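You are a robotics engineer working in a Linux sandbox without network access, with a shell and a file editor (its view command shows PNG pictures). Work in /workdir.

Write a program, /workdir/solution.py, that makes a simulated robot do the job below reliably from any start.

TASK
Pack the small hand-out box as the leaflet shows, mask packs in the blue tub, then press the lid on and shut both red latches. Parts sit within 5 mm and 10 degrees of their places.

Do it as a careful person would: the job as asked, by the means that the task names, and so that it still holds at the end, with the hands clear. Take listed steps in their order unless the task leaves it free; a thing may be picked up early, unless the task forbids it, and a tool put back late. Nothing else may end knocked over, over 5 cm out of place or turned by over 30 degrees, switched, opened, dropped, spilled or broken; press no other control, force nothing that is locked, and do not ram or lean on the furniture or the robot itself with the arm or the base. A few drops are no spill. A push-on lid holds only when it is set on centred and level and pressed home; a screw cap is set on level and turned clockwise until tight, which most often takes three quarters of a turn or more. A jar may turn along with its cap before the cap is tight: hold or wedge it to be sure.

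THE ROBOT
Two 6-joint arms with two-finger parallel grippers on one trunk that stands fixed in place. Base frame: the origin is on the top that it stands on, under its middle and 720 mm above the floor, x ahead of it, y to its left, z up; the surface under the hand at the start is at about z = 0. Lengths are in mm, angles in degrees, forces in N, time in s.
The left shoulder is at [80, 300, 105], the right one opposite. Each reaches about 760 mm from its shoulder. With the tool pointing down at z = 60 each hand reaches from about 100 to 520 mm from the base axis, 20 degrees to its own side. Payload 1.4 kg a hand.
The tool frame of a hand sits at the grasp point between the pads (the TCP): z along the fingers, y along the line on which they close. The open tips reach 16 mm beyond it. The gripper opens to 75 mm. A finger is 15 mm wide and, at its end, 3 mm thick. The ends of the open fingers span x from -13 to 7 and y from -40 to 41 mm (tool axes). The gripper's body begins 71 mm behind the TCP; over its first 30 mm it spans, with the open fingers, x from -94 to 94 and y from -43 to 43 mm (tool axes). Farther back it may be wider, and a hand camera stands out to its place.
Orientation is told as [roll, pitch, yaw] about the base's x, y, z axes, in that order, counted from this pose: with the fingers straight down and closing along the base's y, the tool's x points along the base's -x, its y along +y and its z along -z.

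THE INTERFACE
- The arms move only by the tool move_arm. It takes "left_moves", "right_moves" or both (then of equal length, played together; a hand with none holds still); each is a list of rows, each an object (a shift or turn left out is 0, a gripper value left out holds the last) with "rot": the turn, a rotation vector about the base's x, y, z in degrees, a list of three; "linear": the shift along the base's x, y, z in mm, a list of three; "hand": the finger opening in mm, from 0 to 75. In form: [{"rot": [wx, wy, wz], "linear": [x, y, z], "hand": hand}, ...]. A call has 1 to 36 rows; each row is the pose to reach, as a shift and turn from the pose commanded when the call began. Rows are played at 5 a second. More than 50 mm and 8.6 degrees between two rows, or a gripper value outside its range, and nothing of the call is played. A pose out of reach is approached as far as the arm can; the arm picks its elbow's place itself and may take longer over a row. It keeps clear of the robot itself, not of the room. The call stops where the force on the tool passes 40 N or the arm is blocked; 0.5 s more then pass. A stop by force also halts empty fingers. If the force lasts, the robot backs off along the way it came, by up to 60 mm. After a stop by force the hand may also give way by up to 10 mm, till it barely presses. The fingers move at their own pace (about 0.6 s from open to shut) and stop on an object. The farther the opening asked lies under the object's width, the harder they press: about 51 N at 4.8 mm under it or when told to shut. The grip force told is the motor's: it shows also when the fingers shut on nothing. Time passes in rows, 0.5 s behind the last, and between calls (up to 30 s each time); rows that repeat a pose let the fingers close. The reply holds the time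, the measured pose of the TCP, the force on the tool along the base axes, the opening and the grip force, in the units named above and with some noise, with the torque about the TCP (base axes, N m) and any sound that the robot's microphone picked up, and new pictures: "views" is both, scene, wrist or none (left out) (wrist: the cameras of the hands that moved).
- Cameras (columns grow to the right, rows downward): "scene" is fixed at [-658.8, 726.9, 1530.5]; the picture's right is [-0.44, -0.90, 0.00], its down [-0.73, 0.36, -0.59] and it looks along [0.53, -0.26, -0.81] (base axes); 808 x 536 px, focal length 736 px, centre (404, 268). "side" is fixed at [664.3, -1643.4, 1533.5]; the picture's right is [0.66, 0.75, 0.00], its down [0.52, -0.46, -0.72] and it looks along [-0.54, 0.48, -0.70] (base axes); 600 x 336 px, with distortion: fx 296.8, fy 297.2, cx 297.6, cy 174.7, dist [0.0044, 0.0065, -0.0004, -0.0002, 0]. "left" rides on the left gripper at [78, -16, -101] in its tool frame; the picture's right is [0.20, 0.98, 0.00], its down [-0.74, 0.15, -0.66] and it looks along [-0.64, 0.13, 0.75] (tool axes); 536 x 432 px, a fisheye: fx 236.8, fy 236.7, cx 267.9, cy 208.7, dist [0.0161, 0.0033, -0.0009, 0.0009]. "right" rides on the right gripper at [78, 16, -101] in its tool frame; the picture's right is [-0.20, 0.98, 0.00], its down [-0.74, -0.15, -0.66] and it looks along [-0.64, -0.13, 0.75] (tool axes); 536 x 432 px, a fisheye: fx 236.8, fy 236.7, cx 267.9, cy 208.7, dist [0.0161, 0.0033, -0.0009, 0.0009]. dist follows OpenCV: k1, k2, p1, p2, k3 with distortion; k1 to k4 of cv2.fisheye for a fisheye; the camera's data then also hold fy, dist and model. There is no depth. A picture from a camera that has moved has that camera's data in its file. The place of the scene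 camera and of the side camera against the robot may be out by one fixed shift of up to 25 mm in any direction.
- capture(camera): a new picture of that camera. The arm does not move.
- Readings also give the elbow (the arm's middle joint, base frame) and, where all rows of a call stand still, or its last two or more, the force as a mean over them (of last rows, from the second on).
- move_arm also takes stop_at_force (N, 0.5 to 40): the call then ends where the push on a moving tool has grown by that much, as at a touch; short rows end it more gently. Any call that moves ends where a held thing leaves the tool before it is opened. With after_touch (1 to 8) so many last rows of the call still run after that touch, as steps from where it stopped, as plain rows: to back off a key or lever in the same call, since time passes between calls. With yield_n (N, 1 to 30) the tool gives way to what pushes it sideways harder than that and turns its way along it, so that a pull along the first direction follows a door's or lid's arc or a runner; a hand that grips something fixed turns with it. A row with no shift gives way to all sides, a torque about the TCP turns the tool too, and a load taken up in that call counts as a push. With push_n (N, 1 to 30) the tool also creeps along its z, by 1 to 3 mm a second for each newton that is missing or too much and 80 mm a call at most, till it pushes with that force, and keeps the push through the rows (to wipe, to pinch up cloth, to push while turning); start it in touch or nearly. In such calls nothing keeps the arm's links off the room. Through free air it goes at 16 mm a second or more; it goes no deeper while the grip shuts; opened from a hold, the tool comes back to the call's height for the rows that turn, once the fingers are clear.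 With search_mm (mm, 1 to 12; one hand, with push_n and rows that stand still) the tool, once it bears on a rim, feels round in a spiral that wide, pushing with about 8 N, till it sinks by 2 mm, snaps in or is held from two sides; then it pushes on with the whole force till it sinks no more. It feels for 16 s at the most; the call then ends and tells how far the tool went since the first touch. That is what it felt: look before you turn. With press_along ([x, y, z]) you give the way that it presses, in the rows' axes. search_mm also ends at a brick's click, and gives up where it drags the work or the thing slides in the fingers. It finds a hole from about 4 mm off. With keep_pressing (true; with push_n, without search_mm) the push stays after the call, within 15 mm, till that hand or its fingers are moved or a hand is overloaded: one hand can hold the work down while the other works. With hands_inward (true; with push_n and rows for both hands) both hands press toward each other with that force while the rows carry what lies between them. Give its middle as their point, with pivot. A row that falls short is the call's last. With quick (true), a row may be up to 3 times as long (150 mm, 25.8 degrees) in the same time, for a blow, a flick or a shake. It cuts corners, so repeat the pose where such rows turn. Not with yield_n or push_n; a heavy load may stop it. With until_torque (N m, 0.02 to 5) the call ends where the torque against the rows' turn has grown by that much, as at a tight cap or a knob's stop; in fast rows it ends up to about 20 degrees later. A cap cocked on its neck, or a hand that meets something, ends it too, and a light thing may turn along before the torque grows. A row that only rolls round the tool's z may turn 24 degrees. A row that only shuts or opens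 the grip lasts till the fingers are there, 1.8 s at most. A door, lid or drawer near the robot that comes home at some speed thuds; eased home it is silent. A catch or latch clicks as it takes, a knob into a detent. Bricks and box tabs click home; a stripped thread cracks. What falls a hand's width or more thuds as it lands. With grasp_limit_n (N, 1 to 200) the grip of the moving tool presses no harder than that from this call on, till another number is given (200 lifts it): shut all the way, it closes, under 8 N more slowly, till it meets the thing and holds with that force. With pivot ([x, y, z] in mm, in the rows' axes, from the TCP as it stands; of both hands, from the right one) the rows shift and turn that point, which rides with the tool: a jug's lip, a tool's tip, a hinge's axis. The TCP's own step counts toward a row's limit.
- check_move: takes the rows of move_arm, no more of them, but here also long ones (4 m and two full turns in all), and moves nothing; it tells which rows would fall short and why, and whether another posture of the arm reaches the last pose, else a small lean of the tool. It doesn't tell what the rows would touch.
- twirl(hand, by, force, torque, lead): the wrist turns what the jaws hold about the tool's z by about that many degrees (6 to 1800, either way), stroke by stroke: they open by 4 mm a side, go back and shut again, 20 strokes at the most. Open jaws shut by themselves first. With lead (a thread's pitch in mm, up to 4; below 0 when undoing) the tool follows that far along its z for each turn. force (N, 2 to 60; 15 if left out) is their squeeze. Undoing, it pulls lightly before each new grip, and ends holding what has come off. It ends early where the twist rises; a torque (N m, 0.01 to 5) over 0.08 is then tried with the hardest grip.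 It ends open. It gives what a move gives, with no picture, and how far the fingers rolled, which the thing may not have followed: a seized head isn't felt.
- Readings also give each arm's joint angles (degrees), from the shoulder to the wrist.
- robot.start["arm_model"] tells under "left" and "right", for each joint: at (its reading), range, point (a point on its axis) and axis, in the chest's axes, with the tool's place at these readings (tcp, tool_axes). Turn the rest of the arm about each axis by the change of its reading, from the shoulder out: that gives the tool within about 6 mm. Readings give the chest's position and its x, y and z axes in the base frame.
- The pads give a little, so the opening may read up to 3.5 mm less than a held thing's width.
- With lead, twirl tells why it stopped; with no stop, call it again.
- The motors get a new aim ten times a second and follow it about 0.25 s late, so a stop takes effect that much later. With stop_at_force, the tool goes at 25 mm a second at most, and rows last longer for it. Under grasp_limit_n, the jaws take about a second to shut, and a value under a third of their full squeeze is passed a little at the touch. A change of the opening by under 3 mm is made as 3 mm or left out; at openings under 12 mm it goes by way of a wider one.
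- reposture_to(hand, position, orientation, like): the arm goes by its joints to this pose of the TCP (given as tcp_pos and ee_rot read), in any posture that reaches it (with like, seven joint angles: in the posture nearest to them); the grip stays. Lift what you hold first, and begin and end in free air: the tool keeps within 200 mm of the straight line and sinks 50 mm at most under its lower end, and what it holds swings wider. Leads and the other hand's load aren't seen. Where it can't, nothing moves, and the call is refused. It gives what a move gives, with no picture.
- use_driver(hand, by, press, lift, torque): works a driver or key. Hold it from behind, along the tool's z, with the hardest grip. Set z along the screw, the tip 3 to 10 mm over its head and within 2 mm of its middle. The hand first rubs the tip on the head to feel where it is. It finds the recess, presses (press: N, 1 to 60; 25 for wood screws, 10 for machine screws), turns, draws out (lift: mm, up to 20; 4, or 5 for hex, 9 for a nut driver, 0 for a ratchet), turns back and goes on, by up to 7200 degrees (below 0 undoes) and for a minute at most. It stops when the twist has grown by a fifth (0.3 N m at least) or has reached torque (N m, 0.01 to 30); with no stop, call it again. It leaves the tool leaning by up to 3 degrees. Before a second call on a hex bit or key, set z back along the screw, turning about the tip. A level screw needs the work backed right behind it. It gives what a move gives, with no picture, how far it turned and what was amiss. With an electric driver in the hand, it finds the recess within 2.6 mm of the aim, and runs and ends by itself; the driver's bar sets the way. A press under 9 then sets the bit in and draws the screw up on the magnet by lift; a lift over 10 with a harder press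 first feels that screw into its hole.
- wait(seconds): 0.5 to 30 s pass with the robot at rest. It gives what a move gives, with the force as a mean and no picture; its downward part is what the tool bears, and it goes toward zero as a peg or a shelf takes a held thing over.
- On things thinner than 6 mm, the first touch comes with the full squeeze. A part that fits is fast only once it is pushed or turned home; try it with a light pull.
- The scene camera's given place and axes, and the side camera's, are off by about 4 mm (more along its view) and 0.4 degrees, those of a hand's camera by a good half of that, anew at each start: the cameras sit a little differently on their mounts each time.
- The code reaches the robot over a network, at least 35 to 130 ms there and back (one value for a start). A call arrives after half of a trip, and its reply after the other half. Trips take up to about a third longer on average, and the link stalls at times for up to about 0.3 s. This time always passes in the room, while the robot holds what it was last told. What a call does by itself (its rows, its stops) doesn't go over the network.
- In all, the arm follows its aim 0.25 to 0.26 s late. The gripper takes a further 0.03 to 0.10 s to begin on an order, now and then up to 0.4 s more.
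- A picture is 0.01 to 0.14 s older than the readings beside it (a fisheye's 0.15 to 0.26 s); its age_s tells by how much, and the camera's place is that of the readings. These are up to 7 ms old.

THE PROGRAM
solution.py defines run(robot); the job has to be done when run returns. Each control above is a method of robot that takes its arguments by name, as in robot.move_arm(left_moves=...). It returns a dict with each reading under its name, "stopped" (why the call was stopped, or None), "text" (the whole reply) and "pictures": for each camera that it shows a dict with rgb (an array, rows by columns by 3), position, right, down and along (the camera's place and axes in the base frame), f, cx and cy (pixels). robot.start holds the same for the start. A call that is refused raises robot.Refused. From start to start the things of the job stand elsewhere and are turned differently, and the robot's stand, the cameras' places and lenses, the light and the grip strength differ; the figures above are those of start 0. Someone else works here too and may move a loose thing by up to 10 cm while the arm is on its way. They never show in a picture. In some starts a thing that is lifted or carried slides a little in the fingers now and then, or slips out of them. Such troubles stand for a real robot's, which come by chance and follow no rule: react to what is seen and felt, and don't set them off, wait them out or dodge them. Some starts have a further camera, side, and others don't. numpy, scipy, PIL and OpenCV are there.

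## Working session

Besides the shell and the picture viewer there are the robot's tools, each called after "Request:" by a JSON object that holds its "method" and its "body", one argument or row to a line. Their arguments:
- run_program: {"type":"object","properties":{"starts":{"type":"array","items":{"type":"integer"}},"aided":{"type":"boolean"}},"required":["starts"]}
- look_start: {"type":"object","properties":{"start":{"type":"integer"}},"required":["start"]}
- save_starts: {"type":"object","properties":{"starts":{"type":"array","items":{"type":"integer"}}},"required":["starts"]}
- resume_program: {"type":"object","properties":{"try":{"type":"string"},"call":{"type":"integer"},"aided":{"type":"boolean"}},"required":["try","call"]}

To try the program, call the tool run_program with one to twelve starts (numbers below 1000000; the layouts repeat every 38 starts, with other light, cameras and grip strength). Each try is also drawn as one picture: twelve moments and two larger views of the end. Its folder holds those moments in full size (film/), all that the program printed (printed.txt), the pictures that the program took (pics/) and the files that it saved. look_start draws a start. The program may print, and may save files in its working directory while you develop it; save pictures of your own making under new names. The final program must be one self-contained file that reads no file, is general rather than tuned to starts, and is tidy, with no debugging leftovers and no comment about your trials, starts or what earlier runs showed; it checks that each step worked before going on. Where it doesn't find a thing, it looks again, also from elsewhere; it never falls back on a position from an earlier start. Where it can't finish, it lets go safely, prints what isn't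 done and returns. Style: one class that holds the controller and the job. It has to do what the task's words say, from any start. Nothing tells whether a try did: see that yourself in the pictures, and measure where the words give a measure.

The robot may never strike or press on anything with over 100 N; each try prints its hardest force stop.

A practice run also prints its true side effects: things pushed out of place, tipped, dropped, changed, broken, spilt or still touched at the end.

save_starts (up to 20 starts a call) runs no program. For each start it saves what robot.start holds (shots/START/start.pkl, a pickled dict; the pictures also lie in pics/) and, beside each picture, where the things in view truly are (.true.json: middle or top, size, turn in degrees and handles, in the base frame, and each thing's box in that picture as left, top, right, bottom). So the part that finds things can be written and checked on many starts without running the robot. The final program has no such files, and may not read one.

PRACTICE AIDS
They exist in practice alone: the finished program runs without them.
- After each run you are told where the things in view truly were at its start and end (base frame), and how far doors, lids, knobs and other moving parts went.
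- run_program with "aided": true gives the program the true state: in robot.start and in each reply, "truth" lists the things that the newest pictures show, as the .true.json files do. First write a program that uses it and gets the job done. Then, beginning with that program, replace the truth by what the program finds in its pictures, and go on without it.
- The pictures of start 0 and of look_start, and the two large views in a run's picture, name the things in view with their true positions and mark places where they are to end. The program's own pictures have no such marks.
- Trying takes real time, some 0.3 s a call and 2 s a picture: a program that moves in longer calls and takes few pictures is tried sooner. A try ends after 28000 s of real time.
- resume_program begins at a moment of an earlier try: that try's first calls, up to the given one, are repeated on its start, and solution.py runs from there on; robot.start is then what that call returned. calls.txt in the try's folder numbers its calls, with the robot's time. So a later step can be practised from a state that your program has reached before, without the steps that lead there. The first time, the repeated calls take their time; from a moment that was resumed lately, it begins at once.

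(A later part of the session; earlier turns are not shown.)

```bash
cd /workdir/dev; cat find.py; cat plan.py
```

```text
from see import *

# ---------------------------------------------------------------- finding things

CELL = 3.0
GRID = np.stack(np.meshgrid(np.arange(0, 790, CELL), np.arange(-790, 850, CELL), indexing='ij'), -1)
# What each kind shows from above: colour, height, half length, half width.
TOPS = {'mask': (GREEN, 56, 49, 8.5), 'wipes': (BLUE, 54, 46, 10), 'bottle': (ORANGE, 59, 9, 9),
        'tub': (DARK, 35, 55, 94), 'lid': (RED, 31, 59, 8.5)}
COUNTS = {'tub': 1, 'lid': 1, 'mask': 5, 'wipes': 5, 'bottle': 5}


def plan_view(shots, colour, z, grow=0):
    """One colour's map of the level z, as the shots agree on it."""
    P = np.dstack([GRID, np.full(GRID.shape[:2], z)])
    total, weights = 0, 0.03
    for shot in shots:
        uv, away = shot.project(P), norm(P - shot.T[:3, 3])
        weight = sample(shot.clear, uv) * (300 / np.maximum(away, 250)) ** 2 * (shot.T[2, 3] - z) / away
        patch = sample(shot.patches[colour] * shot.clear, uv)
        if grow:
            patch = cv2.dilate(cv2.blur(patch, (5, 5)), cv2.getStructuringElement(cv2.MORPH_ELLIPSE, (grow, grow)))
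        total, weights = total + weight * patch, weights + weight
    return (total / weights).astype(np.float32)


def peaks(scores, yaws, apart, count, least):
    """The best places in a stack of score maps, one map for each yaw."""
    best, which, out = np.max(scores, 0), np.argmax(scores, 0), []
    while len(out) < count and best.max() > least:
        at = np.unravel_index(np.argmax(best), best.shape)
        out.append((best[at], flat(*GRID[at], yaws[which[at]])))
        best[norm(GRID - GRID[at]) < apart] = 0
    return out


def patch_places(shots, colour, z, length, width, count):
    """Places where a rectangle of one colour stands out at the level z."""
    view, yaws = plan_view(shots, colour, z), np.arange(0, 180, 180 if length == width else 5)
    n = int((np.hypot(length, width) + 12) / CELL)
    around = np.stack(np.meshgrid(*[np.arange(-n, n + 1) * CELL] * 2, indexing='ij'), -1)
    scores = []
    for yaw in yaws:
        outside = np.max(np.abs(around @ rz(yaw)[:2, :2]) - (length, width), -1)
        inner, rim = ramp(-outside, 0, 3), ramp(outside, 1, 4) * (outside < 12)
        scores.append(cv2.filter2D(view, -1, inner / inner.sum() - 0.7 * rim / rim.sum(), borderType=cv2.BORDER_CONSTANT))
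    return peaks(scores, yaws, max(min(length, width) + 12, 0.6 * length), count, 0.15)


def box_places(shots):
    """Places with a red latch at either end."""
    view = cv2.GaussianBlur(plan_view(shots, RED, 62, 9), (0, 0), 4)
    yaws = np.arange(0, 180, 2)
    ends = [[sample(view, (GRID - GRID[0, 0] + s * 175 * rz(yaw)[:2, 0])[..., ::-1] / CELL) for s in (1, -1)] for yaw in yaws]
    return peaks([np.sqrt(a * b) for a, b in ends], yaws, 50, 3, 0.1)


class Finder(Scene):
    """A scene that can also find its things."""

    def richest(self, shots, things):
        for shot in shots:
            self.aim(shot)
        counts = [np.sum(self.edges(shot, things)['scale']) for shot in shots]
        return [shots[i] for i in np.argsort(counts)[::-1] if counts[i] > 0]

    def find_box(self, shots):
        """Finds the box, and with it the greater part of the arms' errors."""
        before, tried = self.state(), []
        for _, T in box_places(shots):
            for turn in (0, 180):
                box = self.add('box', T @ flat(0, 0, turn), [15, 15, 0.3, 0.1, 0.1, 4])
                loose, good = self.cov.copy(), self.richest(shots, [box])[:8]
                for shot in good:
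                    shot.slack = np.zeros(6)
                    self.seek(shot, [box])
                    if shot is good[0]:
                        self.seek(shot, [box])
                    self.fit([shot], [box], (5, 4, 3), keep=self.support([shot], box)[0] > 0.4)
                self.cov = loose
                self.fit(good, [box], (4, 3), keep=False)
                tried.append((self.support(good, box)[0], self.state()))
                self.restore(before)
            if max(score for score, _ in tried) > 0.6:
                break
        if not tried:
            return None
        score, state = max(tried, key=lambda found: found[0])
        if score < 0.4:
            return None
        self.restore(state)
        for shot in shots:
            shot.slack = np.zeros(6)
            self.aim(shot)
        return self.things[-1]

    def clashes(self, thing):
        """Whether a thing would share table room with another."""
        low, high = thing.bounds
        points = apply(thing.T, low + (high - low) * (0.12 + 0.19 * np.indices((5, 5, 5)).reshape(3, -1).T))
        for other in self.things:
            if other is not thing and not other.holder:
                at = apply(inv(other.T), points)
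                if np.all((at > other.bounds[0]) & (at < other.bounds[1]), 1).any():
                    return True
        return False

    def find(self, shots, kind):
        """Adds the things of a kind that are still missing, as far as the shots show them."""
        missing = COUNTS[kind] - sum(thing.kind == kind for thing in self.things)
        found = []
        for score, T in patch_places(shots, *TOPS[kind], 3 * COUNTS[kind] + 2) if missing else []:
            before = self.state()
            thing = self.add(kind, T, STANDING / (2, 2, 1, 1, 1, 2))
            good = [] if self.clashes(thing) else self.richest(shots, [thing])[:5]
            if good:
                slack = [shot.slack for shot in good]
                self.fit(good, [thing], (6, 4, 3), keep=False)
                found.append((score + self.support(good, thing)[0], thing.T, score))
                for shot, old in zip(good, slack):
                    shot.slack = old
            self.restore(before)
        found.sort(key=lambda f: -f[0])
        self.found = (kind, [(round(float(f[2]), 2), round(float(f[0] - f[2]), 2)) for f in found][:missing + 1])  #D
        for score, T, _ in found:
            if missing and score > 1.2:
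                thing = self.add(kind, T)
                if self.clashes(thing):
                    self.remove(thing)
                else:
                    missing -= 1
        for shot in shots:
            self.aim(shot)

    def follow(self, shot):
        """Updates the estimate from a new picture. Returns the things that should show in it and don't."""
        self.doubt(shot.hand, ARM_DRIFT)
        before, lost = self.state(), []
        for _ in range(2):
            self.restore(before)
            shot.slack, things = np.zeros(6), [thing for thing in self.things if thing not in lost]
            self.seek(shot, things)
            self.fit([shot], things)
            e = self.measure(shot, things, 3)
            shares = {self.things[k]: (e['good'][e['owner'] == k].mean(), np.sum(e['scale'][e['owner'] == k])) for k in np.unique(e['owner'])}
            gone = [thing for thing, (share, amount) in shares.items() if share < 0.3 and amount > 14 and not thing.holder]
            shot.shares = shares  #D
            lost += gone
            if not gone:
                break
        return lost

    def slid(self, shot, thing):
        """Checks whether a held thing has slid or swung between the pads, and follows it if so."""
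        start, at, tried = thing.T, apply(thing.T, thing.grip.at), []
        for swing, sink in [(0, 0)] + [(a, z) for a in range(-48, 49, 8) for z in (0, 6) if a or z]:
            thing.T = pose(at + UP * sink, ry(swing)) @ pose(-at) @ start
            evidence = self.snap([shot], thing, pivoted(thing.T, at) * (4, 0.4, 4, 0.5, 4, 0.5))
            tried.append((evidence - 4 * bool(swing or sink), thing.T))
        thing.T = max(tried, key=lambda found: found[0])[1]
        moved = gap(thing.T, start)
        shot.tried = [(round(float(e)), round(gap(T, start)[4])) for e, T in tried]  #D
        if abs(moved[4]) < 5 and norm(moved[:3]) < 5:
            thing.T = start
            return False
        self.doubt(thing, np.full(6, 0.05), anew=True)
        self.loosen([thing], (2, 0.5, 2, 0.8, 3, 0.8), at)
        return True

    def grasp(self, thing, hand, tool, grip):
        """The pads have closed on a thing: they have centred it and turned it to lie flat on them."""
        T = inv(tool) @ thing.T
        at, across = apply(T, grip.at), T[:3, :3] @ grip.across
        turn = Rotation.align_vectors([(0, np.sign(across[1]), 0)], [across])[0].as_matrix()
        thing.T, thing.holder, thing.grip = pose(at * (1, 0, 1), turn) @ pose(-at) @ T, hand, grip
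        self.doubt(thing, np.full(6, 0.05), anew=True)
        self.loosen([thing], (1.2, 0.5, 1.2, 0.8, 1.5, 0.8), apply(thing.T, grip.at))

    def release(self, thing, tool, doubt):
        thing.T, thing.holder = tool @ thing.T, None
        self.doubt(thing, doubt, anew=True)
from find import *

# ---------------------------------------------------------------- planning

# How far each kind goes straight down into its place.
ENTRY = {'tub': 50.0, 'mask': 46.0, 'wipes': 30.0, 'bottle': 30.0, 'lid': 14.0}
# The gap at each pad on the way to a thing and after letting it go.
OPEN, RELEASE = 7.0, 3.0
TIP = 16.5
# The height that hand and load keep on their way over the table.
CRUISE = 92.0
# How far the hand may lean across its closing line when it takes a thing; the thing then tips to meet the pads.
LEANS = {'tub': (0, 12, 22, 32, 42), 'mask': (0, -12, 12, -22, 22, -32, 32), 'bottle': (0,), 'lid': (0, -10, 10)}
LEANS['wipes'] = LEANS['mask']
DRAG_LEANS = (0, -12, 12, -24, 24, -34, 34, -44, 44)
# The camera mast and the arms' feet.
FIXTURES = [slab(-50, 50, -50, 50, 0, 95), slab(-90, 20, -22, 22, 0, 700)] + [
    b + (60, y, 0) for y in (-300, 300) for b in (slab(-40, 40, -105, 105, 0, 22), slab(-55, 55, -55, 55, 0, 140))]


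class Grip:
    """A way to take a thing: the tool's pose G in the thing's frame, and the thickness between the pads.
    The fingertips pass the point at by depth. A bar, which has no wall below it, is taken less deep when the hand leans."""

    def __init__(self, at, yaw, tilt, thickness, cost, depth, flip=0, bar=False):
        self.at, self.across = np.array(at, float), rz(yaw)[:, 1]
        self.G = pose(at, rz(yaw + flip) @ ry(tilt) @ DOWN) @ pose((0, 0, depth - TIP))
        self.thickness, self.cost, self.depth, self.bar = thickness, cost + (tilt / 30) ** 2, depth, bar

    def leaning(self, lean):
        return rotv(lean * np.cross(UP, self.across))

    def leaned(self, lean):
        return pose(self.at, self.leaning(lean)) @ pose(-self.at) @ self.G @ pose((0, 0, -self.bar * min(abs(lean) / 4, 5)))

    def opening(self, lean):
        if self.bar:
            return self.thickness + 2 * OPEN
        return (self.thickness + 2 * OPEN + 2 * self.depth * abs(np.sin(np.radians(lean)))) / np.cos(np.radians(lean))


TILTS = np.arange(-42, 43, 7)
GRIPS = {
    'bottle': [Grip((0, 0, 58), 0, t, 17.5, 0, 9.5) for t in TILTS],
    'lid': [Grip((x, 0, 31), 0, t, 15, abs(x) / 15, 13.5, bar=True) for t in TILTS for x in (0, -15, 15, -30, 30)],
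    'tub': [Grip((54, y, 37), -90, t, 3, abs(y) / 40, 10.5, f) for t in TILTS[1:-1] for f in (0, 180) for y in np.arange(-72, 73, 18)]
           + [Grip((x, 93, 37), 0, t, 3, 1 + abs(x) / 40, 10.5, f) for t in TILTS[1:-1] for f in (0, 180) for x in (0, -25, 25)],
    **{kind: [Grip((x, 0, 47), 0, t, thickness, (x / 25) ** 2, 11.5) for t in TILTS for x in (0, -17, 17, -32, 32)]
       for kind, thickness in (('mask', 18), ('wipes', 21))},
}


def turns(kind):
    """The turns that leave a thing looking the same."""
    return np.array([flat(0, 0, a) for a in range(0, 360, 15 if kind == 'bottle' else 180)])


def hand_points(width):
    """Points on the hand, each with the room that it wants."""
    along, back, thick = np.array(FINGER).T
    points = []
    for z in (16.5, 10, 4, -2, -9, -16, -23, -30, -38, -46, -54, -70):
        b, t = np.interp(-z, -along, back), np.interp(-z, -along, thick)
        points += [(x, s * (width / 2 + y), z, max(0, -z / 14 - 1)) for x in np.linspace(7, b, 2 + int((7 - b) / 14))
                   for s in (1, -1) for y in ((0, t) if x in (7, b) else (t,))]
    points += [(x, y, -78, 8) for x in (-90, -65, -40, -15, 5) for y in (-40, 0, 40)]
    points += [(80, y, -103, 22) for y in (-14, 14)] + [(35, 0, -108, 20)] + [(-44, 0, z, 48) for z in (-120, -165)]
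    return np.array(points, float)


def thing_points(thing, T):
    """Points round the bottom and the top of a thing at T."""
    low, high = thing.bounds
    V = corners(np.array([low, high if thing.kind != 'lid' else high * (1, 1, 0.3)]))
    parts = [spread(V, np.array([0, 2, 6, 4, 0]) + k, 14.0) for k in (0, 1)]
    P = np.vstack([V] + [V[a] + (V[b] - V[a]) * f for a, b, f in parts])
    return np.c_[apply(T, P), np.zeros(len(P))]


def carried(Ts, points):
    return np.swapaxes(Ts[:, :3, :3] @ points[:, :3].T, 1, 2) + Ts[:, None, :3, 3]


class Room:
    """Solids on the table as upright prisms. One that is as long as it is wide counts as round."""

    def __init__(self, placed):
        self.prisms = []
        for solids, T in [(FIXTURES, np.eye(4))] + placed:
            axis = T[:3, np.argmin(np.abs(T[2, :2]) + (0, 0.2))]
            R = rz(np.degrees(np.arctan2(axis[1], axis[0])))
            for solid in solids:
                P = apply(T, corners(solid)) @ R
                half = np.ptp(P, axis=0)[:2] / 2
                radius = half.min() if np.ptp(half) < 1 else 0
                self.prisms.append((R[:2, :2], (P.max(0) + P.min(0))[:2] / 2, half - radius, radius, P[:, 2].max()))

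    def clearance(self, Ts, points, enough=12.0):
        """For each pose, the least room that the points riding on it have."""
        P = carried(Ts, points)
        low = P[..., 2] - points[:, 3]
        lowest, span = low.min(1), (norm(points[:, :3]) + points[:, 3]).max() + enough
        out = np.minimum(lowest + 1, enough)
        for R, middle, half, radius, top in self.prisms:
            near = np.flatnonzero((lowest < top + enough) & (np.max(np.abs(Ts[:, :2, 3] @ R - middle) - half, 1) < span + radius))
            i, j = np.nonzero(low[near] < top + enough)
            if len(i):
                x, y = (np.abs(P[near[i], j, :2] @ R - middle) - half).T
                aside = np.where((x > 0) & (y > 0), np.hypot(x, y), np.maximum(x, y)) - radius - points[j, 3]
                np.minimum.at(out, near[i], np.maximum(aside, low[near[i], j] - top))
        return out


def leaflet_depth(Ts, points):
    """How deep the points come into the region where the leaflet stands."""
    P = carried(Ts, points)
    return np.max(np.minimum(P[..., 0] + points[:, 3] - 550 - 0.4 * P[..., 2], 200 - P[..., 1]), 1).clip(0)


class Carry:
    """One trip of a thing: who takes it and how, and where it goes. Both turns are of its like turns."""

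    def __init__(self, cost=np.inf, hand=None, thing=None, grip=None, lean=0, turn=None, place=None, end_turn=None, drag=False):
        self.cost, self.hand, self.thing, self.grip, self.lean = cost, hand, thing, grip, lean
        self.turn, self.place, self.end_turn, self.drag = turn, place, end_turn, drag


def cheapest(carries):
    return min(carries, key=lambda carry: carry.cost, default=Carry())


class Planner(Finder):
    """A scene that can also work out how to carry its things."""

    def standing(self, *without):
        return [(t.solids + t.clear_solids, t.T) for t in self.things if not t.holder and t not in without]

    def readings(self, hand, Ts):
        return ik(hand, inv(self.foot(hand)) @ Ts) - self.errors[hand][:6]

    def eased(self, hand, T):
        """T, with the tool pitched outward as far as the wrist needs it."""
        axis = unit(np.cross(T[:3, 3] - shoulder(hand), UP))
        tries = np.tile(T, (45, 1, 1))
        tries[:, :3, :3] = Rotation.from_rotvec(np.outer(np.arange(45), axis), degrees=True).as_matrix() @ T[:3, :3]
        return tries[np.argmax(np.minimum(margin(self.readings(hand, tries)), 2))]

    def aloft(self, hand, T, points):
        """T, raised until the points on the hand are clear of all that stands on the table."""
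        for _ in range(3):
            lowest = np.min(apply(T, points[:, :3])[:, 2] - points[:, 3])
            T = self.eased(hand, raised(T, max(CRUISE - lowest, 0)))
        return T

    def climb(self, hand, T, points):
        """Poses from T straight up."""
        top = self.aloft(hand, T, points)
        rises = np.linspace(0, top[2, 3] - T[2, 3], 2 + int((top[2, 3] - T[2, 3]) / 15))[1:-1]
        return [T] + [self.eased(hand, raised(T, rise)) for rise in rises] + [top]

    def route(self, hand, start, goal, points):
        """Tool poses from start to goal: up, across and down, drawing the hand in or out where the way asks for it."""
        up, down = self.climb(hand, start, points), self.climb(hand, goal, points)[::-1]
        a, b = ik(hand, up[-1]), ik(hand, down[0])
        room, found = Room(self.standing()), []
        for k, r in enumerate((None, 380, 300, 220)):
            bend = 0 if r is None else (ik(hand, polar(hand, 0, r, 170, -10)) - (a + b) / 2) * (0, 1, 1, 1, 1, 0)
            shares = np.linspace(0, 1, 3 + int(np.abs(b - a).max() / 6))[1:-1]
            way = np.array([self.aloft(hand, fk(hand, a + (b - a) * f + bend * np.sin(np.pi * f) ** 0.7), points) for f in shares])
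            fault = leaflet_depth(way, points).max() + np.max(12 - room.clearance(way, points)) * 4
            found.append((fault + 6 * k, way))
            if fault < 6:
                break
        return up + list(min(found, key=lambda f: f[0])[1]) + down

    def visit_costs(self, hand, Ts, room, width, straight):
        """What it costs to come down to each of the tool poses; infinite where the arm can't."""
        shape, Ts = Ts.shape[:-2], Ts.reshape(-1, 4, 4)
        q = self.readings(hand, Ts)
        slack = np.minimum(margin(q), margin(self.readings(hand, raised(Ts, straight))))
        cost, points = np.full(len(Ts), np.inf), hand_points(width)
        possible = np.flatnonzero((slack > 2) & (np.abs(q[:, 0]) < 112))
        for k in np.array_split(possible, 1 + len(possible) // 1000) if len(possible) else []:
            clear = room.clearance(Ts[k], points)
            cost[k] = np.where(clear > 1.2, 6 / clear.clip(1) + 4 / slack[k] + (np.maximum(55 - q[k, 2], 0) / 20) ** 2
                               + (q[k, 5] / 130) ** 4 + leaflet_depth(Ts[k], points) / 15, np.inf)
        return cost.reshape(shape)

    def options(self, hand, kind, places, room, use, width, straight, lean=0):
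        """For each place and grip: the cost of the best of the like turns, and that turn."""
        S = turns(kind)
        cost = np.full((len(places), len(GRIPS[kind]), len(S)), np.inf)
        if len(use):
            Ts = np.array(places)[:, None, None] @ S[None, None] @ np.array([GRIPS[kind][g].leaned(lean) for g in use])[None, :, None]
            cost[:, use] = self.visit_costs(hand, Ts, room, width, straight)
        return cost.min(2), S[cost.argmin(2)]

    def takes(self, hand, thing, use, leans):
        """For each grip: the cost of taking a thing where it is, with the best turn and lean."""
        kind = thing.kind
        room = Room(self.standing(thing) + [(thing.solids if kind == 'tub' else thing.clear_solids, thing.T)])
        found = [self.options(hand, kind, [thing.T], room, use, GRIPS[kind][0].opening(lean), 25, lean) for lean in leans]
        cost = np.array([c[0] + (lean / 14) ** 2 for (c, _), lean in zip(found, leans)])
        best = cost.argmin(0)
        return cost.min(0) + [g.cost for g in GRIPS[kind]], [found[i][1][0, g] for g, i in enumerate(best)], np.array(leans)[best]

    def puts(self, hand, thing, places, use=None, straight=None, lean=0):
        use = range(len(GRIPS[thing.kind])) if use is None else use
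        return self.options(hand, thing.kind, places, Room(self.standing(thing)), use, GRIPS[thing.kind][0].thickness + 2 * RELEASE,
                            ENTRY[thing.kind] if straight is None else straight, lean)

    def direct(self, things, places):
        """The cheapest way to carry one of the things to one of the places."""
        kind, found = things[0].kind, []
        for hand in SIDE:
            put, ends = self.puts(hand, things[0], places)
            for thing in things:
                take, starts, leans = self.takes(hand, thing, np.flatnonzero(np.isfinite(put).any(0)), LEANS[kind])
                p, g = np.unravel_index(np.argmin(put + take), put.shape)
                found.append(Carry(put[p, g] + take[g], hand, thing, GRIPS[kind][g], leans[g], starts[g], places[p], ends[p, g]))
        return cheapest(found)

    def free(self, thing, Ts):
        """Which of the poses leave room on the table all round a thing."""
        points = thing_points(thing, np.eye(4))
        points = np.vstack([points, points * (0.5, 0.5, 1, 1)]) * (1, 1, 0, 0) + (0, 0, 20, 0)
        others = [t for t in self.things if not t.holder and t is not thing]
        room = Room([([b * (1, 1, 9) for b in t.solids + [t.bounds]], t.T) for t in others if t.T[2, 2] > 0.9]
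                    + [([t.bounds], raised(t.T, 50)) for t in others if t.T[2, 2] <= 0.9])
        return room.clearance(Ts, points, 20) > 14

    def spots(self, thing):
        """Poses where a thing can be stood for a new grip: on the table and, for the tub, on the empty rack."""
        yaws = {'bottle': [0], 'tub': range(0, 180, 20), 'lid': range(0, 180, 20)}.get(thing.kind, range(0, 180, 30))
        spots = np.array([flat(x, y, a) for x in range(130, 540, 40) for y in range(-400, 600, 40) for a in yaws])
        spots = spots[leaflet_depth(spots, thing_points(thing, np.eye(4))) == 0]
        spots = spots[self.free(thing, spots)]
        box = next(t for t in self.things if t.kind == 'box')
        spots = spots[np.argsort(norm(spots[:, :2, 3] - box.T[:2, 3]) + 0.3 * norm(spots[:, :2, 3] - thing.T[:2, 3]))][:600]
        spots = list(spots[np.random.default_rng(0).permutation(len(spots))[:150]])
        if thing.kind == 'tub' and not any(t.packed for t in self.things):
            spots += [box.T @ flat(14, 0, a, 28.2) for a in (70, 80, 90, 100, 110)]
        return spots

    def drags(self, thing):
        """Poses to which a thing can be slid toward the arms."""
        ends = []
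        for d in [(x, y, 0, 0, 0, a) for x in range(-280, -20, 50) for y in range(-150, 151, 50) for a in range(-60, 61, 20)]:
            way = np.array([nudge(thing.T, np.multiply(d, f)) for f in (0.3, 0.65, 1)])
            ends.append(way)
        ends = np.array(ends)
        return list(ends[self.free(thing, ends.reshape(-1, 4, 4)).reshape(-1, 3).all(1), 2])

    def onward(self, thing, spots, places):
        """What it would cost to carry a thing on from each of the spots."""
        kind, cost = thing.kind, 25 + norm(np.array(spots)[:, :2, 3] - places[0][:2, 3]) / 30
        for hand in SIDE:
            put = self.puts(hand, thing, places)[0].min(0) + [g.cost for g in GRIPS[kind]]
            use = [g for g in np.argsort(put)[:14] if put[g] < np.inf]
            take = self.options(hand, kind, spots, Room(self.standing(thing)), use, GRIPS[kind][0].opening(0), 25)[0]
            cost = np.minimum(cost, (take + put).min(1))
        return cost

    def relay(self, thing, places):
        """The cheapest first trip of a way over a free spot."""
        kind, spots, found = thing.kind, self.spots(thing), []
        onward = self.onward(thing, spots, places) if spots else None
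        for hand in SIDE if spots else []:
            take, starts, leans = self.takes(hand, thing, range(len(GRIPS[kind])), LEANS[kind])
            put, ends = self.puts(hand, thing, spots, [g for g in np.argsort(take)[:24] if take[g] < np.inf], 15)
            total = put + take + onward[:, None]
            p, g = np.unravel_index(np.argmin(total), total.shape)
            found.append(Carry(total[p, g], hand, thing, GRIPS[kind][g], leans[g], starts[g], spots[p], ends[p, g]))
        return cheapest(found)

    def slide(self, thing, places):
        """The cheapest way to draw a thing nearer over the table."""
        kind, ends, found = thing.kind, np.array(self.drags(thing)), []
        if not len(ends):
            return Carry()
        onward = self.onward(thing, ends, places) + np.array([norm(gap(T, thing.T)) for T in ends]) / 100
        for hand in SIDE:
            take, starts, leans = self.takes(hand, thing, range(len(GRIPS[kind])), DRAG_LEANS)
            for g in [g for g in np.argsort(take)[:6] if take[g] < np.inf]:
                tools = ends @ starts[g] @ GRIPS[kind][g].leaned(leans[g])
                total = self.visit_costs(hand, tools, Room(self.standing(thing)), 35, 20) + onward + take[g] / 2
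                p = np.argmin(total)
                found.append(Carry(total[p], hand, thing, GRIPS[kind][g], leans[g], starts[g], ends[p], starts[g], drag=True))
        return cheapest(found)

    def choose(self, things, places):
        """The next trip that brings one of the things to one of the places, or nearer to it."""
        best = self.direct(things, places)
        if best.cost < 11:
            return best
        things = sorted(things, key=lambda t: norm(t.T[:2, 3] - places[0][:2, 3]))
        other = Carry()
        for thing in things:
            if other.cost > 20:
                other = cheapest([other, self.relay(thing, places)] + [self.slide(thing, places) for _ in range(thing.kind == 'lid')])
        return other if other.cost + 3 < best.cost else best
```

```bash
cd /workdir/dev; cat job.py; cat devrun.py; cat build.py; cat replay.py; cat lk.py
```

```text
from plan import *

# ---------------------------------------------------------------- the job

ORDER = ('tub', 'mask', 'wipes', 'bottle', 'lid')
# Where each kind belongs: what takes it, and its places there.
PLACES = {'tub': ('box', [flat(-79, 0, 0, 4)]), 'mask': ('tub', [flat(0, y, 0, 3) for y in SLOTS]),
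          'wipes': ('box', [flat(33.3, y, 0, 4) for y in SLOTS]), 'bottle': ('box', [flat(103.2, y, 0, 4) for y in SLOTS]),
          'lid': ('box', [flat(0, 0, 0, 70)])}
SQUEEZE = {'tub': 22, 'mask': 12, 'wipes': 12, 'bottle': 16, 'lid': 30}
# Poses to look over the table from, as polar() takes them.
VIEWS = [(-15, 330, 300, -28, 100), (-55, 330, 300, -28, 100), (-50, 260, 165, 0, 0), (-45, 330, 300, -28, -100),
         (-10, 330, 300, -28, -100), (0, 230, 260, -25, 0)]
VIEWS = {'left': [(65, 300, 290, -27, 100), (25, 300, 290, -27, 100)] + VIEWS + [(35, 160, 160, -3, 40)],
         'right': [(5, 300, 290, -27, 100)] + VIEWS + [(10, 160, 160, -3, 40)]}
PARK = {'left': (50, 160, 230, -27, 0), 'right': (28, 160, 230, -27, 0)}


class Stuck(Exception):
    """The job can't go on."""


def paced(poses, speed):
    """Rows along the poses that start and end gently."""
    steps = np.array([gap(b, a) for a, b in zip(poses, poses[1:])])
    lengths = np.maximum(norm(steps[:, :3] * (1, 1, 1.7)) / 46, norm(steps[:, 3:]) / 8) / speed + 1e-6
    run, n = np.r_[0, np.cumsum(lengths)], 1
    while True:
        rates = np.minimum(np.minimum(np.arange(1, n + 1) / 3, np.arange(n, 0, -1) / 4), 1)
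        if rates.sum() >= run[-1]:
            break
        n += 1
    ends = np.cumsum(rates) * run[-1] / rates.sum()
    return [nudge(poses[k], steps[k] * (s - run[k]) / lengths[k]) for s, k in zip(ends, np.searchsorted(run[1:-1], ends))]


class Packer:
    """Drives the arms and does the job."""

    def __init__(self, robot):
        self.robot, self.reply = robot, robot.start
        self.scene = Planner(robot.start)
        self.command = {hand: read_pose(robot.start, hand) for hand in SIDE}
        self.slack = {hand: np.zeros(6) for hand in SIDE}
        self.parked, self.last_seen = set(), {}

    def note(self, *what):  #D
        self.robot.write('%d %.0f' % (self.robot.calls, self.reply['t']), *[np.round(w, 1) if isinstance(w, (np.ndarray, float)) else w for w in what])  #D

    # ------------------------------------------------------------ moving

    def tool(self, hand):
        """Where a tool really is."""
        return nudge(self.scene.true_pose(hand, ik(hand, read_pose(self.reply, hand))), self.slack[hand])

    def reading(self, hand, T):
        """What a tool's pose reads when it really is at T."""
        return fk(hand, self.scene.joints_for(hand, nudge(T, -self.slack[hand])))

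    def width(self, hand):
        return self.reply[hand + '_width']

    def held(self, hand):
        return next((thing for thing in self.scene.things if thing.holder == hand and thing.grip), None)

    def bulk(self, hand):
        """Points on a hand and on its load."""
        thing, points = self.held(hand), hand_points(self.width(hand))
        return np.vstack([points, thing_points(thing, thing.T)]) if thing else points

    def play(self, hand, poses, width=None, look=False, **stops):
        """Sends an arm through poses, given as it reads them. Tells whether it got through."""
        poses = list(poses) + [poses[-1]] * (3 if look else 0)
        self.parked.discard(hand)
        while poses:
            rows = np.array([gap(T, self.command[hand]) for T in poses[:36]])
            rows = rows[np.cumsum(norm(rows[:, 3:]) > 170) == 0]
            moves = [dict(linear=row[:3].tolist(), rot=row[3:].tolist()) for row in rows]
            if width is not None:
                moves[0]['hand'] = float(np.clip(width, 0, 75))
            way, poses = [self.command[hand]] + poses[:len(rows)], poses[len(rows):]
            self.reply = self.robot.move_arm(**{hand + '_moves': moves}, views='wrist' if look and not poses else 'none', **stops)
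            self.command[hand], now = way[-1], read_pose(self.reply, hand)
            if self.reply['stopped'] or 'out of reach' in self.reply['text'] or norm(gap(now, way[-1])[:3]) > 40:
                self.note('stop', (self.reply['stopped'] or [r for k, r in self.reply.items() if 'reach' in k])[:75], gap(now, way[-1]), self.reply[hand + '_ft_force'])  #D
                self.command[hand] = now
                if "row's line" in (self.reply['stopped'] or ''):
                    line = [nudge(a, gap(b, a) * f) for a, b in zip(way, way[1:]) for f in np.linspace(0, 1, 11)]
                    self.command[hand] = min(line, key=lambda T: norm(T[:3, 3] - now[:3, 3]))
                return False
        return True

    def travel(self, hand, goal, width=None, look=False):
        """Goes over the things on the table to a pose."""
        way = self.scene.route(hand, self.tool(hand), self.scene.eased(hand, goal), self.bulk(hand))
        return self.play(hand, paced([self.command[hand]] + [self.reading(hand, T) for T in way[1:]], 1.0), width, look)

    def glide(self, hand, goal, pace=6.0, width=None, look=False, **stops):
        """Goes straight to a pose near by, making up for how far the arm trails its command."""
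        d = gap(self.reading(hand, goal), read_pose(self.reply, hand))
        n = int(max(norm(d[:3]) / pace, norm(d[3:]) / 4)) + 1
        return self.play(hand, [nudge(self.command[hand], d * k / n) for k in range(1, n + 1)], width, look, **stops)

    def sink(self, hand, goal):
        """Goes down to a pose near by, for a picture from there."""
        self.play(hand, paced([self.command[hand], self.reading(hand, self.scene.eased(hand, goal))], 0.4), look=True)

    def line_up(self, hand, goal, height, within):
        """Creeps down from a height until the tool is right over goal(0). Joints that keep moving one way trail least."""
        for rise in height - np.arange(0, 7, 2):
            self.glide(hand, goal(rise), 2)
            off = gap(self.tool(hand), goal(rise))
            self.note('   line', off)  #D
            if norm(off[:2]) < within and norm(off[3:]) < within:
                break

    def fingers(self, hand, width, **limit):
        self.play(hand, [self.command[hand]] * 2, width, **limit)

    def park(self, hand):
        if hand not in self.parked and self.travel(hand, polar(hand, *PARK[hand])):
            self.parked.add(hand)

    # ------------------------------------------------------------ looking

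    def shot(self, hand):
        if hand not in self.reply['pictures']:
            self.play(hand, [self.command[hand]], look=True)
        return self.scene.shot(hand, self.reply)

    def look(self, hand):
        """Brings the estimate up to date from a hand's picture. Things that are gone from their places are forgotten."""
        shot = self.shot(hand)
        lost = self.scene.follow(shot)
        self.slack[hand] = shot.slack
        self.note('look', shot.slack, ' '.join('%s%.2f/%d' % (t.kind[:2] + '*' * bool(t.holder), *s) for t, s in shot.shares.items() if s[1] > 14 and (s[0] < 0.6 or t.holder or s[1] > 100)), 'LOST' * len(lost))  #D
        self.robot.looked(self, shot)  #D
        for thing in lost:
            if not thing.packed and thing.kind != 'box':
                self.last_seen[thing.kind] = self.scene.place(thing, shot)[:3, 3]
                self.scene.remove(thing)
        return lost

    def scan(self, hand, views):
        """Pictures from some of the poses that look over the table."""
        self.park(other(hand))
        shots = []
        for view in views:
            self.travel(hand, polar(hand, *view), 0, look=True)
            shots.append(self.shot(hand))
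        return shots

    def survey(self):
        """Finds all the things, and how the arms and cameras differ from their readings."""
        scene = self.scene
        shots = self.scan('left', VIEWS['left']) + self.scan('right', VIEWS['right'])
        if not scene.find_box(shots):
            raise Stuck('the box was not found')
        for kind in COUNTS:
            scene.find(shots, kind)
        tips = [scene.add('fingers', np.eye(4), np.full(6, 0.3)) for _ in SIDE]
        for thing, hand in zip(tips, SIDE):
            thing.holder = hand
        scene.fit(shots, scene.things, (6, 4, 3, 3))
        for thing in tips:
            scene.remove(thing)
        self.note('survey', *[(t.kind, t.T[:2, 3].round().tolist(), round(heading(t.T))) for t in scene.things])  #D

    def search(self, kind):
        """Looks for the things of a kind that are missing, first near where one was last seen."""
        def distance(choice):
            T = polar(choice[0], *choice[1])
            ray = T[:3, :3] @ (-0.35, 0, 1)
            return norm((T[:3, 3] - ray * T[2, 3] / ray[2] - self.last_seen.get(kind, 0))[:2]) + 100 * (choice[0] in self.parked)

        known, shots = len(self.all(kind)), []
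        for hand, view in sorted([(hand, view) for hand in SIDE for view in VIEWS[hand]], key=distance):
            shots += self.scan(hand, [view])
            self.look(hand)
            self.scene.find(shots[-4:], kind)
            if len(self.all(kind)) > known and len(shots) > 1:
                return
        raise Stuck(f'a {kind} was not found')

    # ------------------------------------------------------------ carrying

    def all(self, kind):
        return [thing for thing in self.scene.things if thing.kind == kind]

    def loose(self, kind):
        return [thing for thing in self.all(kind) if not thing.packed]

    def container(self, kind):
        return self.all(PLACES[kind][0])[0]

    def vacant(self, kind):
        """The places of a kind that are to be filled next: a row grows from its first thing on."""
        places = [self.container(kind).T @ T for T in PLACES[kind][1]]
        away = [min([norm(t.T[:2, 3] - T[:2, 3]) for t in self.all(kind) if t.packed], default=34) for T in places]
        free = [(a, T) for a, T in zip(away, places) if a > 17]
        return [T for a, T in free if a < min(a for a, _ in free) + 17]

    def misfit(self, thing):
        """How far a thing is from its nearest place: along the container's axes, and in degrees."""
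        T = inv(self.container(thing.kind).T) @ thing.T
        place = min(PLACES[thing.kind][1], key=lambda place: norm(place[:3, 3] - T[:3, 3]))
        middle = thing.bounds.mean(0)
        turn = min(norm(gap(T, place @ S)[3:]) for S in turns(thing.kind))
        return apply(T, middle) - apply(place, middle), np.degrees(np.arccos(min(T[2, 2], 1))) if thing.kind == 'bottle' else turn

    def reach(self, carry):
        """Brings the open hand down round a thing. Tells whether it got there."""
        hand, thing, grip, scene = carry.hand, carry.thing, carry.grip, self.scene
        thing.T = thing.T @ carry.turn

        def goal(back):
            return pose(thing.T[:3, :3] @ grip.leaning(carry.lean) @ UP * back) @ thing.T @ grip.leaned(carry.lean)

        opening = grip.opening(carry.lean)
        clear = apply(thing.T, thing.bounds[1])[2] - apply(thing.T, grip.at)[2] + grip.depth + 8
        self.travel(hand, scene.aloft(hand, goal(clear), hand_points(opening)), opening, look=True)
        scene.doubt(thing, (4, 4, 0.1, 0.1, 0.1, 3))
        if thing in self.look(hand):
            return False
        self.sink(hand, goal(clear + 6))
        scene.doubt(thing, (1, 1, 0.1, 0.1, 0.1, 0.5))
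        if thing in self.look(hand):
            return False
        self.note('   over', gap(self.tool(hand), goal(clear + 6)))  #D
        self.line_up(hand, goal, clear, 2.2)
        for _ in range(3):
            self.glide(hand, goal(0), 5, stop_at_force=8)
            off = gap(self.tool(hand), goal(0))
            self.note('   at', off)  #D
            if norm(off[:2]) < 3 and -4.5 < off[2] < 2.5:
                return True
        self.glide(hand, goal(clear), 10)
        return False

    def take(self, carry):
        """Picks a thing up. Tells whether the hand has it."""
        hand, thing, grip = carry.hand, carry.thing, carry.grip
        if not self.reach(carry):
            return False
        self.fingers(hand, 0, grasp_limit_n=SQUEEZE[thing.kind])
        self.note('grip', self.width(hand), self.reply[hand + '_gripper_force'])  #D
        if abs(self.width(hand) - grip.thickness + 1) > 5:
            self.fingers(hand, grip.opening(carry.lean))
            self.scene.doubt(thing, STANDING / 2)
            return False
        self.scene.grasp(thing, hand, self.tool(hand), grip)
        return True

    def check_load(self, hand, thing):
        """Looks at a carried thing and what lies below it. Tells whether the hand still has it."""
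        self.scene.loosen([thing], (1, 0.2, 1, 0.3, 1.5, 0.3), apply(thing.T, thing.grip.at))
        was = thing.T  #D
        lost = self.look(hand)
        self.note('   in hand', gap(thing.T, was), self.width(hand))  #D
        return thing not in lost

    def put(self, hand, thing, frame, place, entry):
        """Sets a carried thing down at a place on the frame, or on the table if there is none."""
        scene = self.scene

        def goal(rise):
            return raised(frame.T @ place if frame else place, rise) @ inv(thing.T)

        def off():
            return gap(self.tool(hand) @ thing.T, goal(0) @ thing.T)

        self.travel(hand, scene.aloft(hand, goal(entry), self.bulk(hand)), look=True)
        self.shaken()
        if not self.check_load(hand, thing):
            return
        for attempt in range(4):
            self.sink(hand, goal(entry + 9))
            if not self.check_load(hand, thing):
                return
            self.note('   over', off())  #D
            self.line_up(hand, goal, entry + 3, 1.2)
            if self.glide(hand, goal(max(entry - 18, 5)), 4, stop_at_force=6) or off()[2] < entry - 12:
                self.note('   in', off())  #D
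                self.glide(hand, goal(-4), 4, stop_at_force=6)
            if off()[2] > 2:
                self.note('   short', off())  #D
                self.glide(hand, goal(-4), 3, stop_at_force=7)
            self.note('   down', off())  #D
            if off()[2] < 3.5:
                break
        self.let_go(hand, thing)

    def shaken(self):
        """Allows that the box has been nudged, with all that is in it."""
        box = self.all('box')[0]
        self.scene.loosen([box] + [t for t in self.scene.things if t.packed], (1, 1, 0, 0, 0, 0.3), box.T[:3, 3])

    def let_go(self, hand, thing):
        """Opens the hand a little, lifts it off and looks where the thing has come to rest."""
        self.scene.release(thing, self.tool(hand), (2, 2, 1.5, 2, 1.5, 2))
        self.fingers(hand, thing.grip.thickness + 2 * RELEASE)
        self.travel(hand, self.scene.aloft(hand, raised(self.tool(hand), 35), self.bulk(hand)), look=True)
        self.shaken()
        if thing not in self.look(hand):
            shift, turn = self.misfit(thing)
            thing.packed = np.abs(shift).max() < 5 and turn < 8
            self.note('rests', shift, turn, thing.packed)  #D

    def drag(self, carry):
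        """Draws a thing over the table."""
        hand, thing = carry.hand, carry.thing
        if not self.reach(carry):
            return
        self.fingers(hand, 0, grasp_limit_n=10)
        hold = inv(thing.T) @ self.tool(hand)
        d = gap(carry.place @ carry.turn, thing.T)
        way = [self.reading(hand, raised(nudge(thing.T, d * f), 1) @ hold) for f in np.linspace(0.1, 1, 10)]
        self.play(hand, paced([self.command[hand]] + way, 0.35))
        self.fingers(hand, carry.grip.opening(carry.lean) + 4)
        thing.T = self.tool(hand) @ inv(hold)
        thing.T = flat(*thing.T[:2, 3], heading(thing.T))
        self.scene.doubt(thing, STANDING / 2, anew=True)
        self.glide(hand, self.tool(hand) @ pose((0, 0, -30)), 10)

    def advance(self, kind):
        """Makes one trip toward packing the things of a kind."""
        if not self.loose(kind) or self.last_seen:
            wanted = next(iter(self.last_seen), kind)
            self.search(wanted)
            self.last_seen.pop(wanted, None)
            return
        places = self.vacant(kind)
        carry = self.scene.choose(self.loose(kind), places)
        if carry.cost == np.inf:
            raise Stuck(f'a {kind} is out of reach')
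        final = any(carry.place is place for place in places)
        frame = self.container(kind) if final else self.all('box')[0] if carry.place[2, 3] > 9 else None
        place = (inv(frame.T) if frame else np.eye(4)) @ carry.place @ carry.end_turn
        self.note('====', kind, carry.hand, carry.cost, 'lean', carry.lean, 'at', carry.grip.at, carry.thing.T[:2, 3], '->', place[:3, 3], 'drag' * carry.drag)  #D
        self.park(other(carry.hand))
        if carry.drag:
            self.drag(carry)
        elif self.take(carry):
            self.put(carry.hand, carry.thing, frame, place, ENTRY[kind] if final else 10)

    def step(self):
        """Does the next thing that the job needs. Tells whether there was one."""
        if not self.scene.things:
            self.survey()
            return True
        for kind in ORDER:
            if sum(thing.packed for thing in self.all(kind)) < COUNTS[kind]:
                self.advance(kind)
                return True
        return False

    def run(self):
        try:
            for _ in range(self.robot.steps):
                self.robot.checkpoint(self)  #D
                if not self.step():
                    break
        except Stuck as why:
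            print('Not done:', why)
        self.robot.checkpoint(self)  #D
        for hand in SIDE:
            self.park(hand)
from job import *
import pickle, json, os, traceback, time
np.set_printoptions(precision=1, suppress=True, linewidth=200)


def overlay(sc, shot, k=1.5):
    im = cv2.resize(shot.rgb, None, fx=k, fy=k, interpolation=cv2.INTER_CUBIC)
    e = sc.measure(shot, sc.things, 3)
    for z, c in zip(e['uv'], e['good']):
        cv2.circle(im, tuple(np.round(((z + .5) * k - .5) * 16).astype(int)), 11, (255, 0, 255) if c > 0.3 else (255, 255, 0), -1, cv2.LINE_AA, 4)
    return im


class Logged:
    def __init__(self, robot, steps):
        self.robot, self.start, self.Refused, self.calls, self.steps = robot, robot.start, robot.Refused, 0, steps
        os.makedirs('ck', exist_ok=True)
        os.makedirs('look', exist_ok=True)

    def __getattr__(self, name):
        def call(**kw):
            r = getattr(self.robot, name)(**kw)
            self.calls += 1
            slim = dict(r, pictures={c: {k: v for k, v in p.items() if k != 'rgb'} for c, p in r['pictures'].items()})
            with open('log.pkl', 'ab') as f:
                pickle.dump((self.calls, name, kw, slim), f)
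            sound = [l for l in r['text'].split('\n') if not l.startswith(('left', 'right', 'chest', 'head', 't:', 'stopped'))]
            if sound:
                self.write(self.calls, 'TEXT', sound)
            return r
        return call

    def write(self, *what):
        with open('notes.txt', 'a') as f:
            print(*what, file=f)

    def checkpoint(self, job):
        pickle.dump(dump(dict(job.__dict__, robot=None)), open('ck/%03d.pkl' % self.calls, 'wb'))

    def looked(self, job, shot):
        cv2.imwrite('look/%03d.jpg' % self.calls, overlay(job.scene, shot)[:, :, ::-1])


def dump(state):
    import io
    f = io.BytesIO()
    p = pickle.Pickler(f)
    p.persistent_id = lambda o: o.__name__ if isinstance(o, type) and globals().get(o.__name__) is o and o.__module__ == Packer.__module__ or isinstance(o, type) and o in (Thing, Planner, Grip, Carry, Shot) else None
    p.dump(state)
    return f.getvalue()


def load(path):
    import io
    u = pickle.Unpickler(io.BytesIO(pickle.load(open(path, 'rb'))))
    u.persistent_load = lambda name: globals()[name]
    state = u.load()
    for t in state['scene'].things:
        t.marks, t.solids, t.clear_solids, t.bounds = MARKS[t.kind], SOLIDS[t.kind], CLEAR_SOLIDS.get(t.kind, []), BOUNDS[t.kind]
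    return state


def begin(robot, cls=None):
    conf = json.load(open('/workdir/dev/conf.json'))
    robot = Logged(robot, conf.get('steps', 60))
    job = (cls or Packer).__new__(cls or Packer)
    if robot.start['t'] > 0.5:
        job.__dict__.update(load('/workdir/runs/%s/ck/%03d.pkl' % tuple(conf['resume'])), robot=robot)
        robot.calls = conf['resume'][1]
    else:
        job.__init__(robot)
    return job


def run(robot):
    try:
        begin(robot).run()
    except Exception:
        print(traceback.format_exc())
import re, sys, os
seen = set()
def load(name):
    if name in seen: return ''
    seen.add(name)
    out = []
    for line in open(f'/workdir/dev/{name}.py'):
        m = re.match(r'from (\w+) import \*', line)
        out.append(load(m.group(1)) if m and os.path.exists(f'/workdir/dev/{m.group(1)}.py') else line)
    return ''.join(out)
open('/workdir/solution.py', 'w').write(load(sys.argv[1]))
from devrun import *
import glob, sys
def sheet(ims, name='a', cols=2, labels=None):
    ims=[np.ascontiguousarray(i) for i in ims]
    if labels is not None:
        for i,l in zip(ims,labels): cv2.putText(i,str(l),(4,18),0,0.55,(255,255,0),2)
    while len(ims)%cols: ims.append(np.zeros_like(ims[0]))
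    cv2.imwrite('/workdir/v/'+name+'.png',np.vstack([np.hstack(ims[i:i+cols]) for i in range(0,len(ims),cols)])[:,:,::-1])
def folder(run): return glob.glob(f'/workdir/runs/{run}')[0]
def log(run):
    out={}; files=sorted(f for f in glob.glob(folder(run)+'/pics/*.png') if os.path.basename(f)[:3]!='000' and ('left' in f or 'right' in f))
    files.sort(key=lambda f:int(os.path.basename(f).split('_')[0]))
    with open(folder(run)+'/log.pkl','rb') as f:
        while True:
            try: n,name,kw,r=pickle.load(f)
            except EOFError: break
            out[n]=(name,kw,r)
    need=[p for n in out for c,p in sorted(out[n][2]['pictures'].items()) if c in SIDE]
    for p,f in zip(need[::-1],files[::-1]): p['file']=f
    return out
def filled(r):
    return dict(r,pictures={c:dict(p,rgb=cv2.imread(p['file'])[:,:,::-1]) for c,p in r['pictures'].items() if 'file' in p})
LOUD=[]
class Done(Exception): pass
class Fake:
    Refused=KeyError; steps=99
    def __init__(s,run,at,until,looked=None):
        s.L,s.calls,s.until,s.cb=log(run),at,until,looked
    def __getattr__(s,name):
        def call(**kw):
            s.calls+=1
            if s.calls>s.until or s.calls not in s.L: raise Done
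            return filled(s.L[s.calls][2])
        return call
    def checkpoint(s,job): pass
    def write(s,*w):
        if LOUD: print(*w)
    def looked(s,job,shot):
        if s.cb: s.cb(job,shot)
def job_at(run,call,looked=None,until=None):
    at=max(int(os.path.basename(f)[:-4]) for f in glob.glob(folder(run)+'/ck/*.pkl') if int(os.path.basename(f)[:-4])<=call)
    job=Packer.__new__(Packer); job.__dict__.update(load(folder(run)+'/ck/%03d.pkl'%at),robot=Fake(run,at,until or call,looked))
    return job
def rerun(run,call,until,looked=None):
    job=job_at(run,call,looked,until)
    try: job.run()
    except Done: pass
    return job
from replay import *
run=sys.argv[1]; L=log(run); ims=[]; names=sys.argv[2].split(',')
for n in names:
    f=glob.glob(f'{folder(run)}/look/{int(n):03d}.jpg') if n[0]!='+' else []
    if f: im=cv2.imread(f[0])[:,:,::-1]
    else:
        im=cv2.resize(list(filled(L[int(n)][2])['pictures'].values())[0]['rgb'][:304],None,fx=1.5,fy=1.5,interpolation=cv2.INTER_CUBIC); im=(255*(im/255.)**0.7).astype(np.uint8)
    ims.append(im)
sheet(ims,labels=names)
```

```bash
cd /workdir/runs; ls; cat 008_start3/notes.txt 2>/dev/null | head -40 || true; ls 008_start3; grep -n "left the tool" -B3 -A6 008_start3/printed.txt | cut -c1-220 | head -40; cd ../dev; cat lg.py; cat t2.py
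```

```text
003_start3
004_start3
005_start3
006_start0
006_start14
006_start5
006_start9
007_start3
008_start2
008_start3
009_start11
009_start6
calls.txt
ck
film
film.png
log.pkl
look
pics
printed.txt
solution.py
11-22 93 over [ 3.6 -0.  -0.5  0.3 -0.6  0.6]
12-24 96 at [ 0.3 -0.   4.4 -0.5 -0.5  0. ]
13-25 98 grip 2.6 20.6
14:26 102 stop stopped in row 12 (left hand): the held thing left the tool; the commanded pose is now the measured one [ 30.5  84.7  38.2  -0.2 -16.7 -59.7] [0.3, 0.0, -0.1]
15-26 102 look [ 0.1  0.2  0.  -0.   0.   0. ] bo0.96/278 li0.78/51 wi0.92/37 wi0.77/24 wi0.86/54 bo0.90/15 bo0.77/21 LOST
16-26 102    in hand [0. 0. 0. 0. 0. 0.] 0.0
17-tub [(0.69, 0.91), (0.42, 0.53), (0.34, 0.48), (0.24, 0.13), (0.21, 0.12)]
18-36 139 ==== tub left 7.2 lean 0 at [54.  0. 37.] [436.5 152. ] -> [-79.  -0.   3.] 
19-37 146 look [ 0.2 -0.1  0.1  0.   0.1 -0. ] bo0.87/177 li0.86/55 wi0.84/33 wi1.00/16 bo0.73/18 tu0.80/156 
20-38 148 look [ 0.   0.1  0.1 -0.   0.1 -0. ] bo0.81/198 li0.87/36 wi0.70/23 wi0.52/11 tu0.85/194 
from tv import *
import os
def log(run):
    out=[]
    with open(glob.glob(f'/workdir/runs/{run}')[0]+'/log.pkl','rb') as f:
        while True:
            try: out.append(pickle.load(f))
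            except EOFError: return out
def cmds(run):
    s=int(run.split('start')[1]); st=pickle.load(open(f'/workdir/shots/{s%38}/start.pkl','rb'))
    cmd={h:read_pose(st,h) for h in SIDE}
    for n,name,kw,r in log(run):
        for h in SIDE:
            rows=kw.get(h+'_moves')
            if rows:
                Ts=[nudge(cmd[h],np.r_[w['linear'],w['rot']]) for w in rows]; c0=cmd[h]; cmd[h]=Ts[-1]
                yield n,h,c0,Ts,r,kw
                if r['stopped']: cmd[h]=read_pose(r,h)
if __name__=='__main__':
    np.set_printoptions(precision=1)
    for n,h,c0,Ts,r,kw in cmds(sys.argv[1]):
        if n>=int(sys.argv[2]):
            q=ik(h,read_pose(r,h)); qc=ik(h,Ts[-1]); back=ik(h,([c0]+Ts)[max(0,len(Ts)-9)])
            print(n,h[0],len(Ts),'q',q.round(),'err',q-qc,'move',qc-ik(h,c0),'late',qc-back,'STOP'*bool(r['stopped']))
from tv import *
from find import *
RUNS=[(3,'../runs/005_start3/log.pkl')]+[(s,f'../runs/006_start{s}/log.pkl') for s in (0,5,9,14)]
def solve(s,path):
    start,rs=replies(path); sc=Finder(start); shots=[sc.shot(h,r) for h,r in rs]
    sc.find_box(shots)
    for k in COUNTS: sc.find(shots,k)
    sc.fit(shots,sc.things,(5,4,3,3),keep=False)
    return sc,shots
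def compare(sc,s):
    tr=truth_of(s); A=[];B=[]
    for k,T in tr:
        c=[t for t in sc.things if t.kind==k]
        t=min(c,key=lambda t:norm(t.T[:3,3]-T[:3,3])) if c else None
        if t is None or norm(t.T[:3,3]-T[:3,3])>45: print('  MISSED',k,T[:2,3]); continue
        A.append(t.T[:2,3]);B.append(T[:2,3])
    A,B=np.array(A),np.array(B); a,b=A-A.mean(0),B-B.mean(0); ang=np.degrees(np.arctan2(np.sum(a[:,0]*b[:,1]-a[:,1]*b[:,0]),np.sum(a*b)))
    print('  shift',A.mean(0)-B.mean(0),'turn %.2f'%ang,'res',norm(a@rz(ang)[:2,:2].T-b).round(1))
if __name__=='__main__':
  for s,path in RUNS:
    t0=time.time(); sc,shots=solve(s,path); print(s,round(time.time()-t0,1)); compare(sc,s)
```

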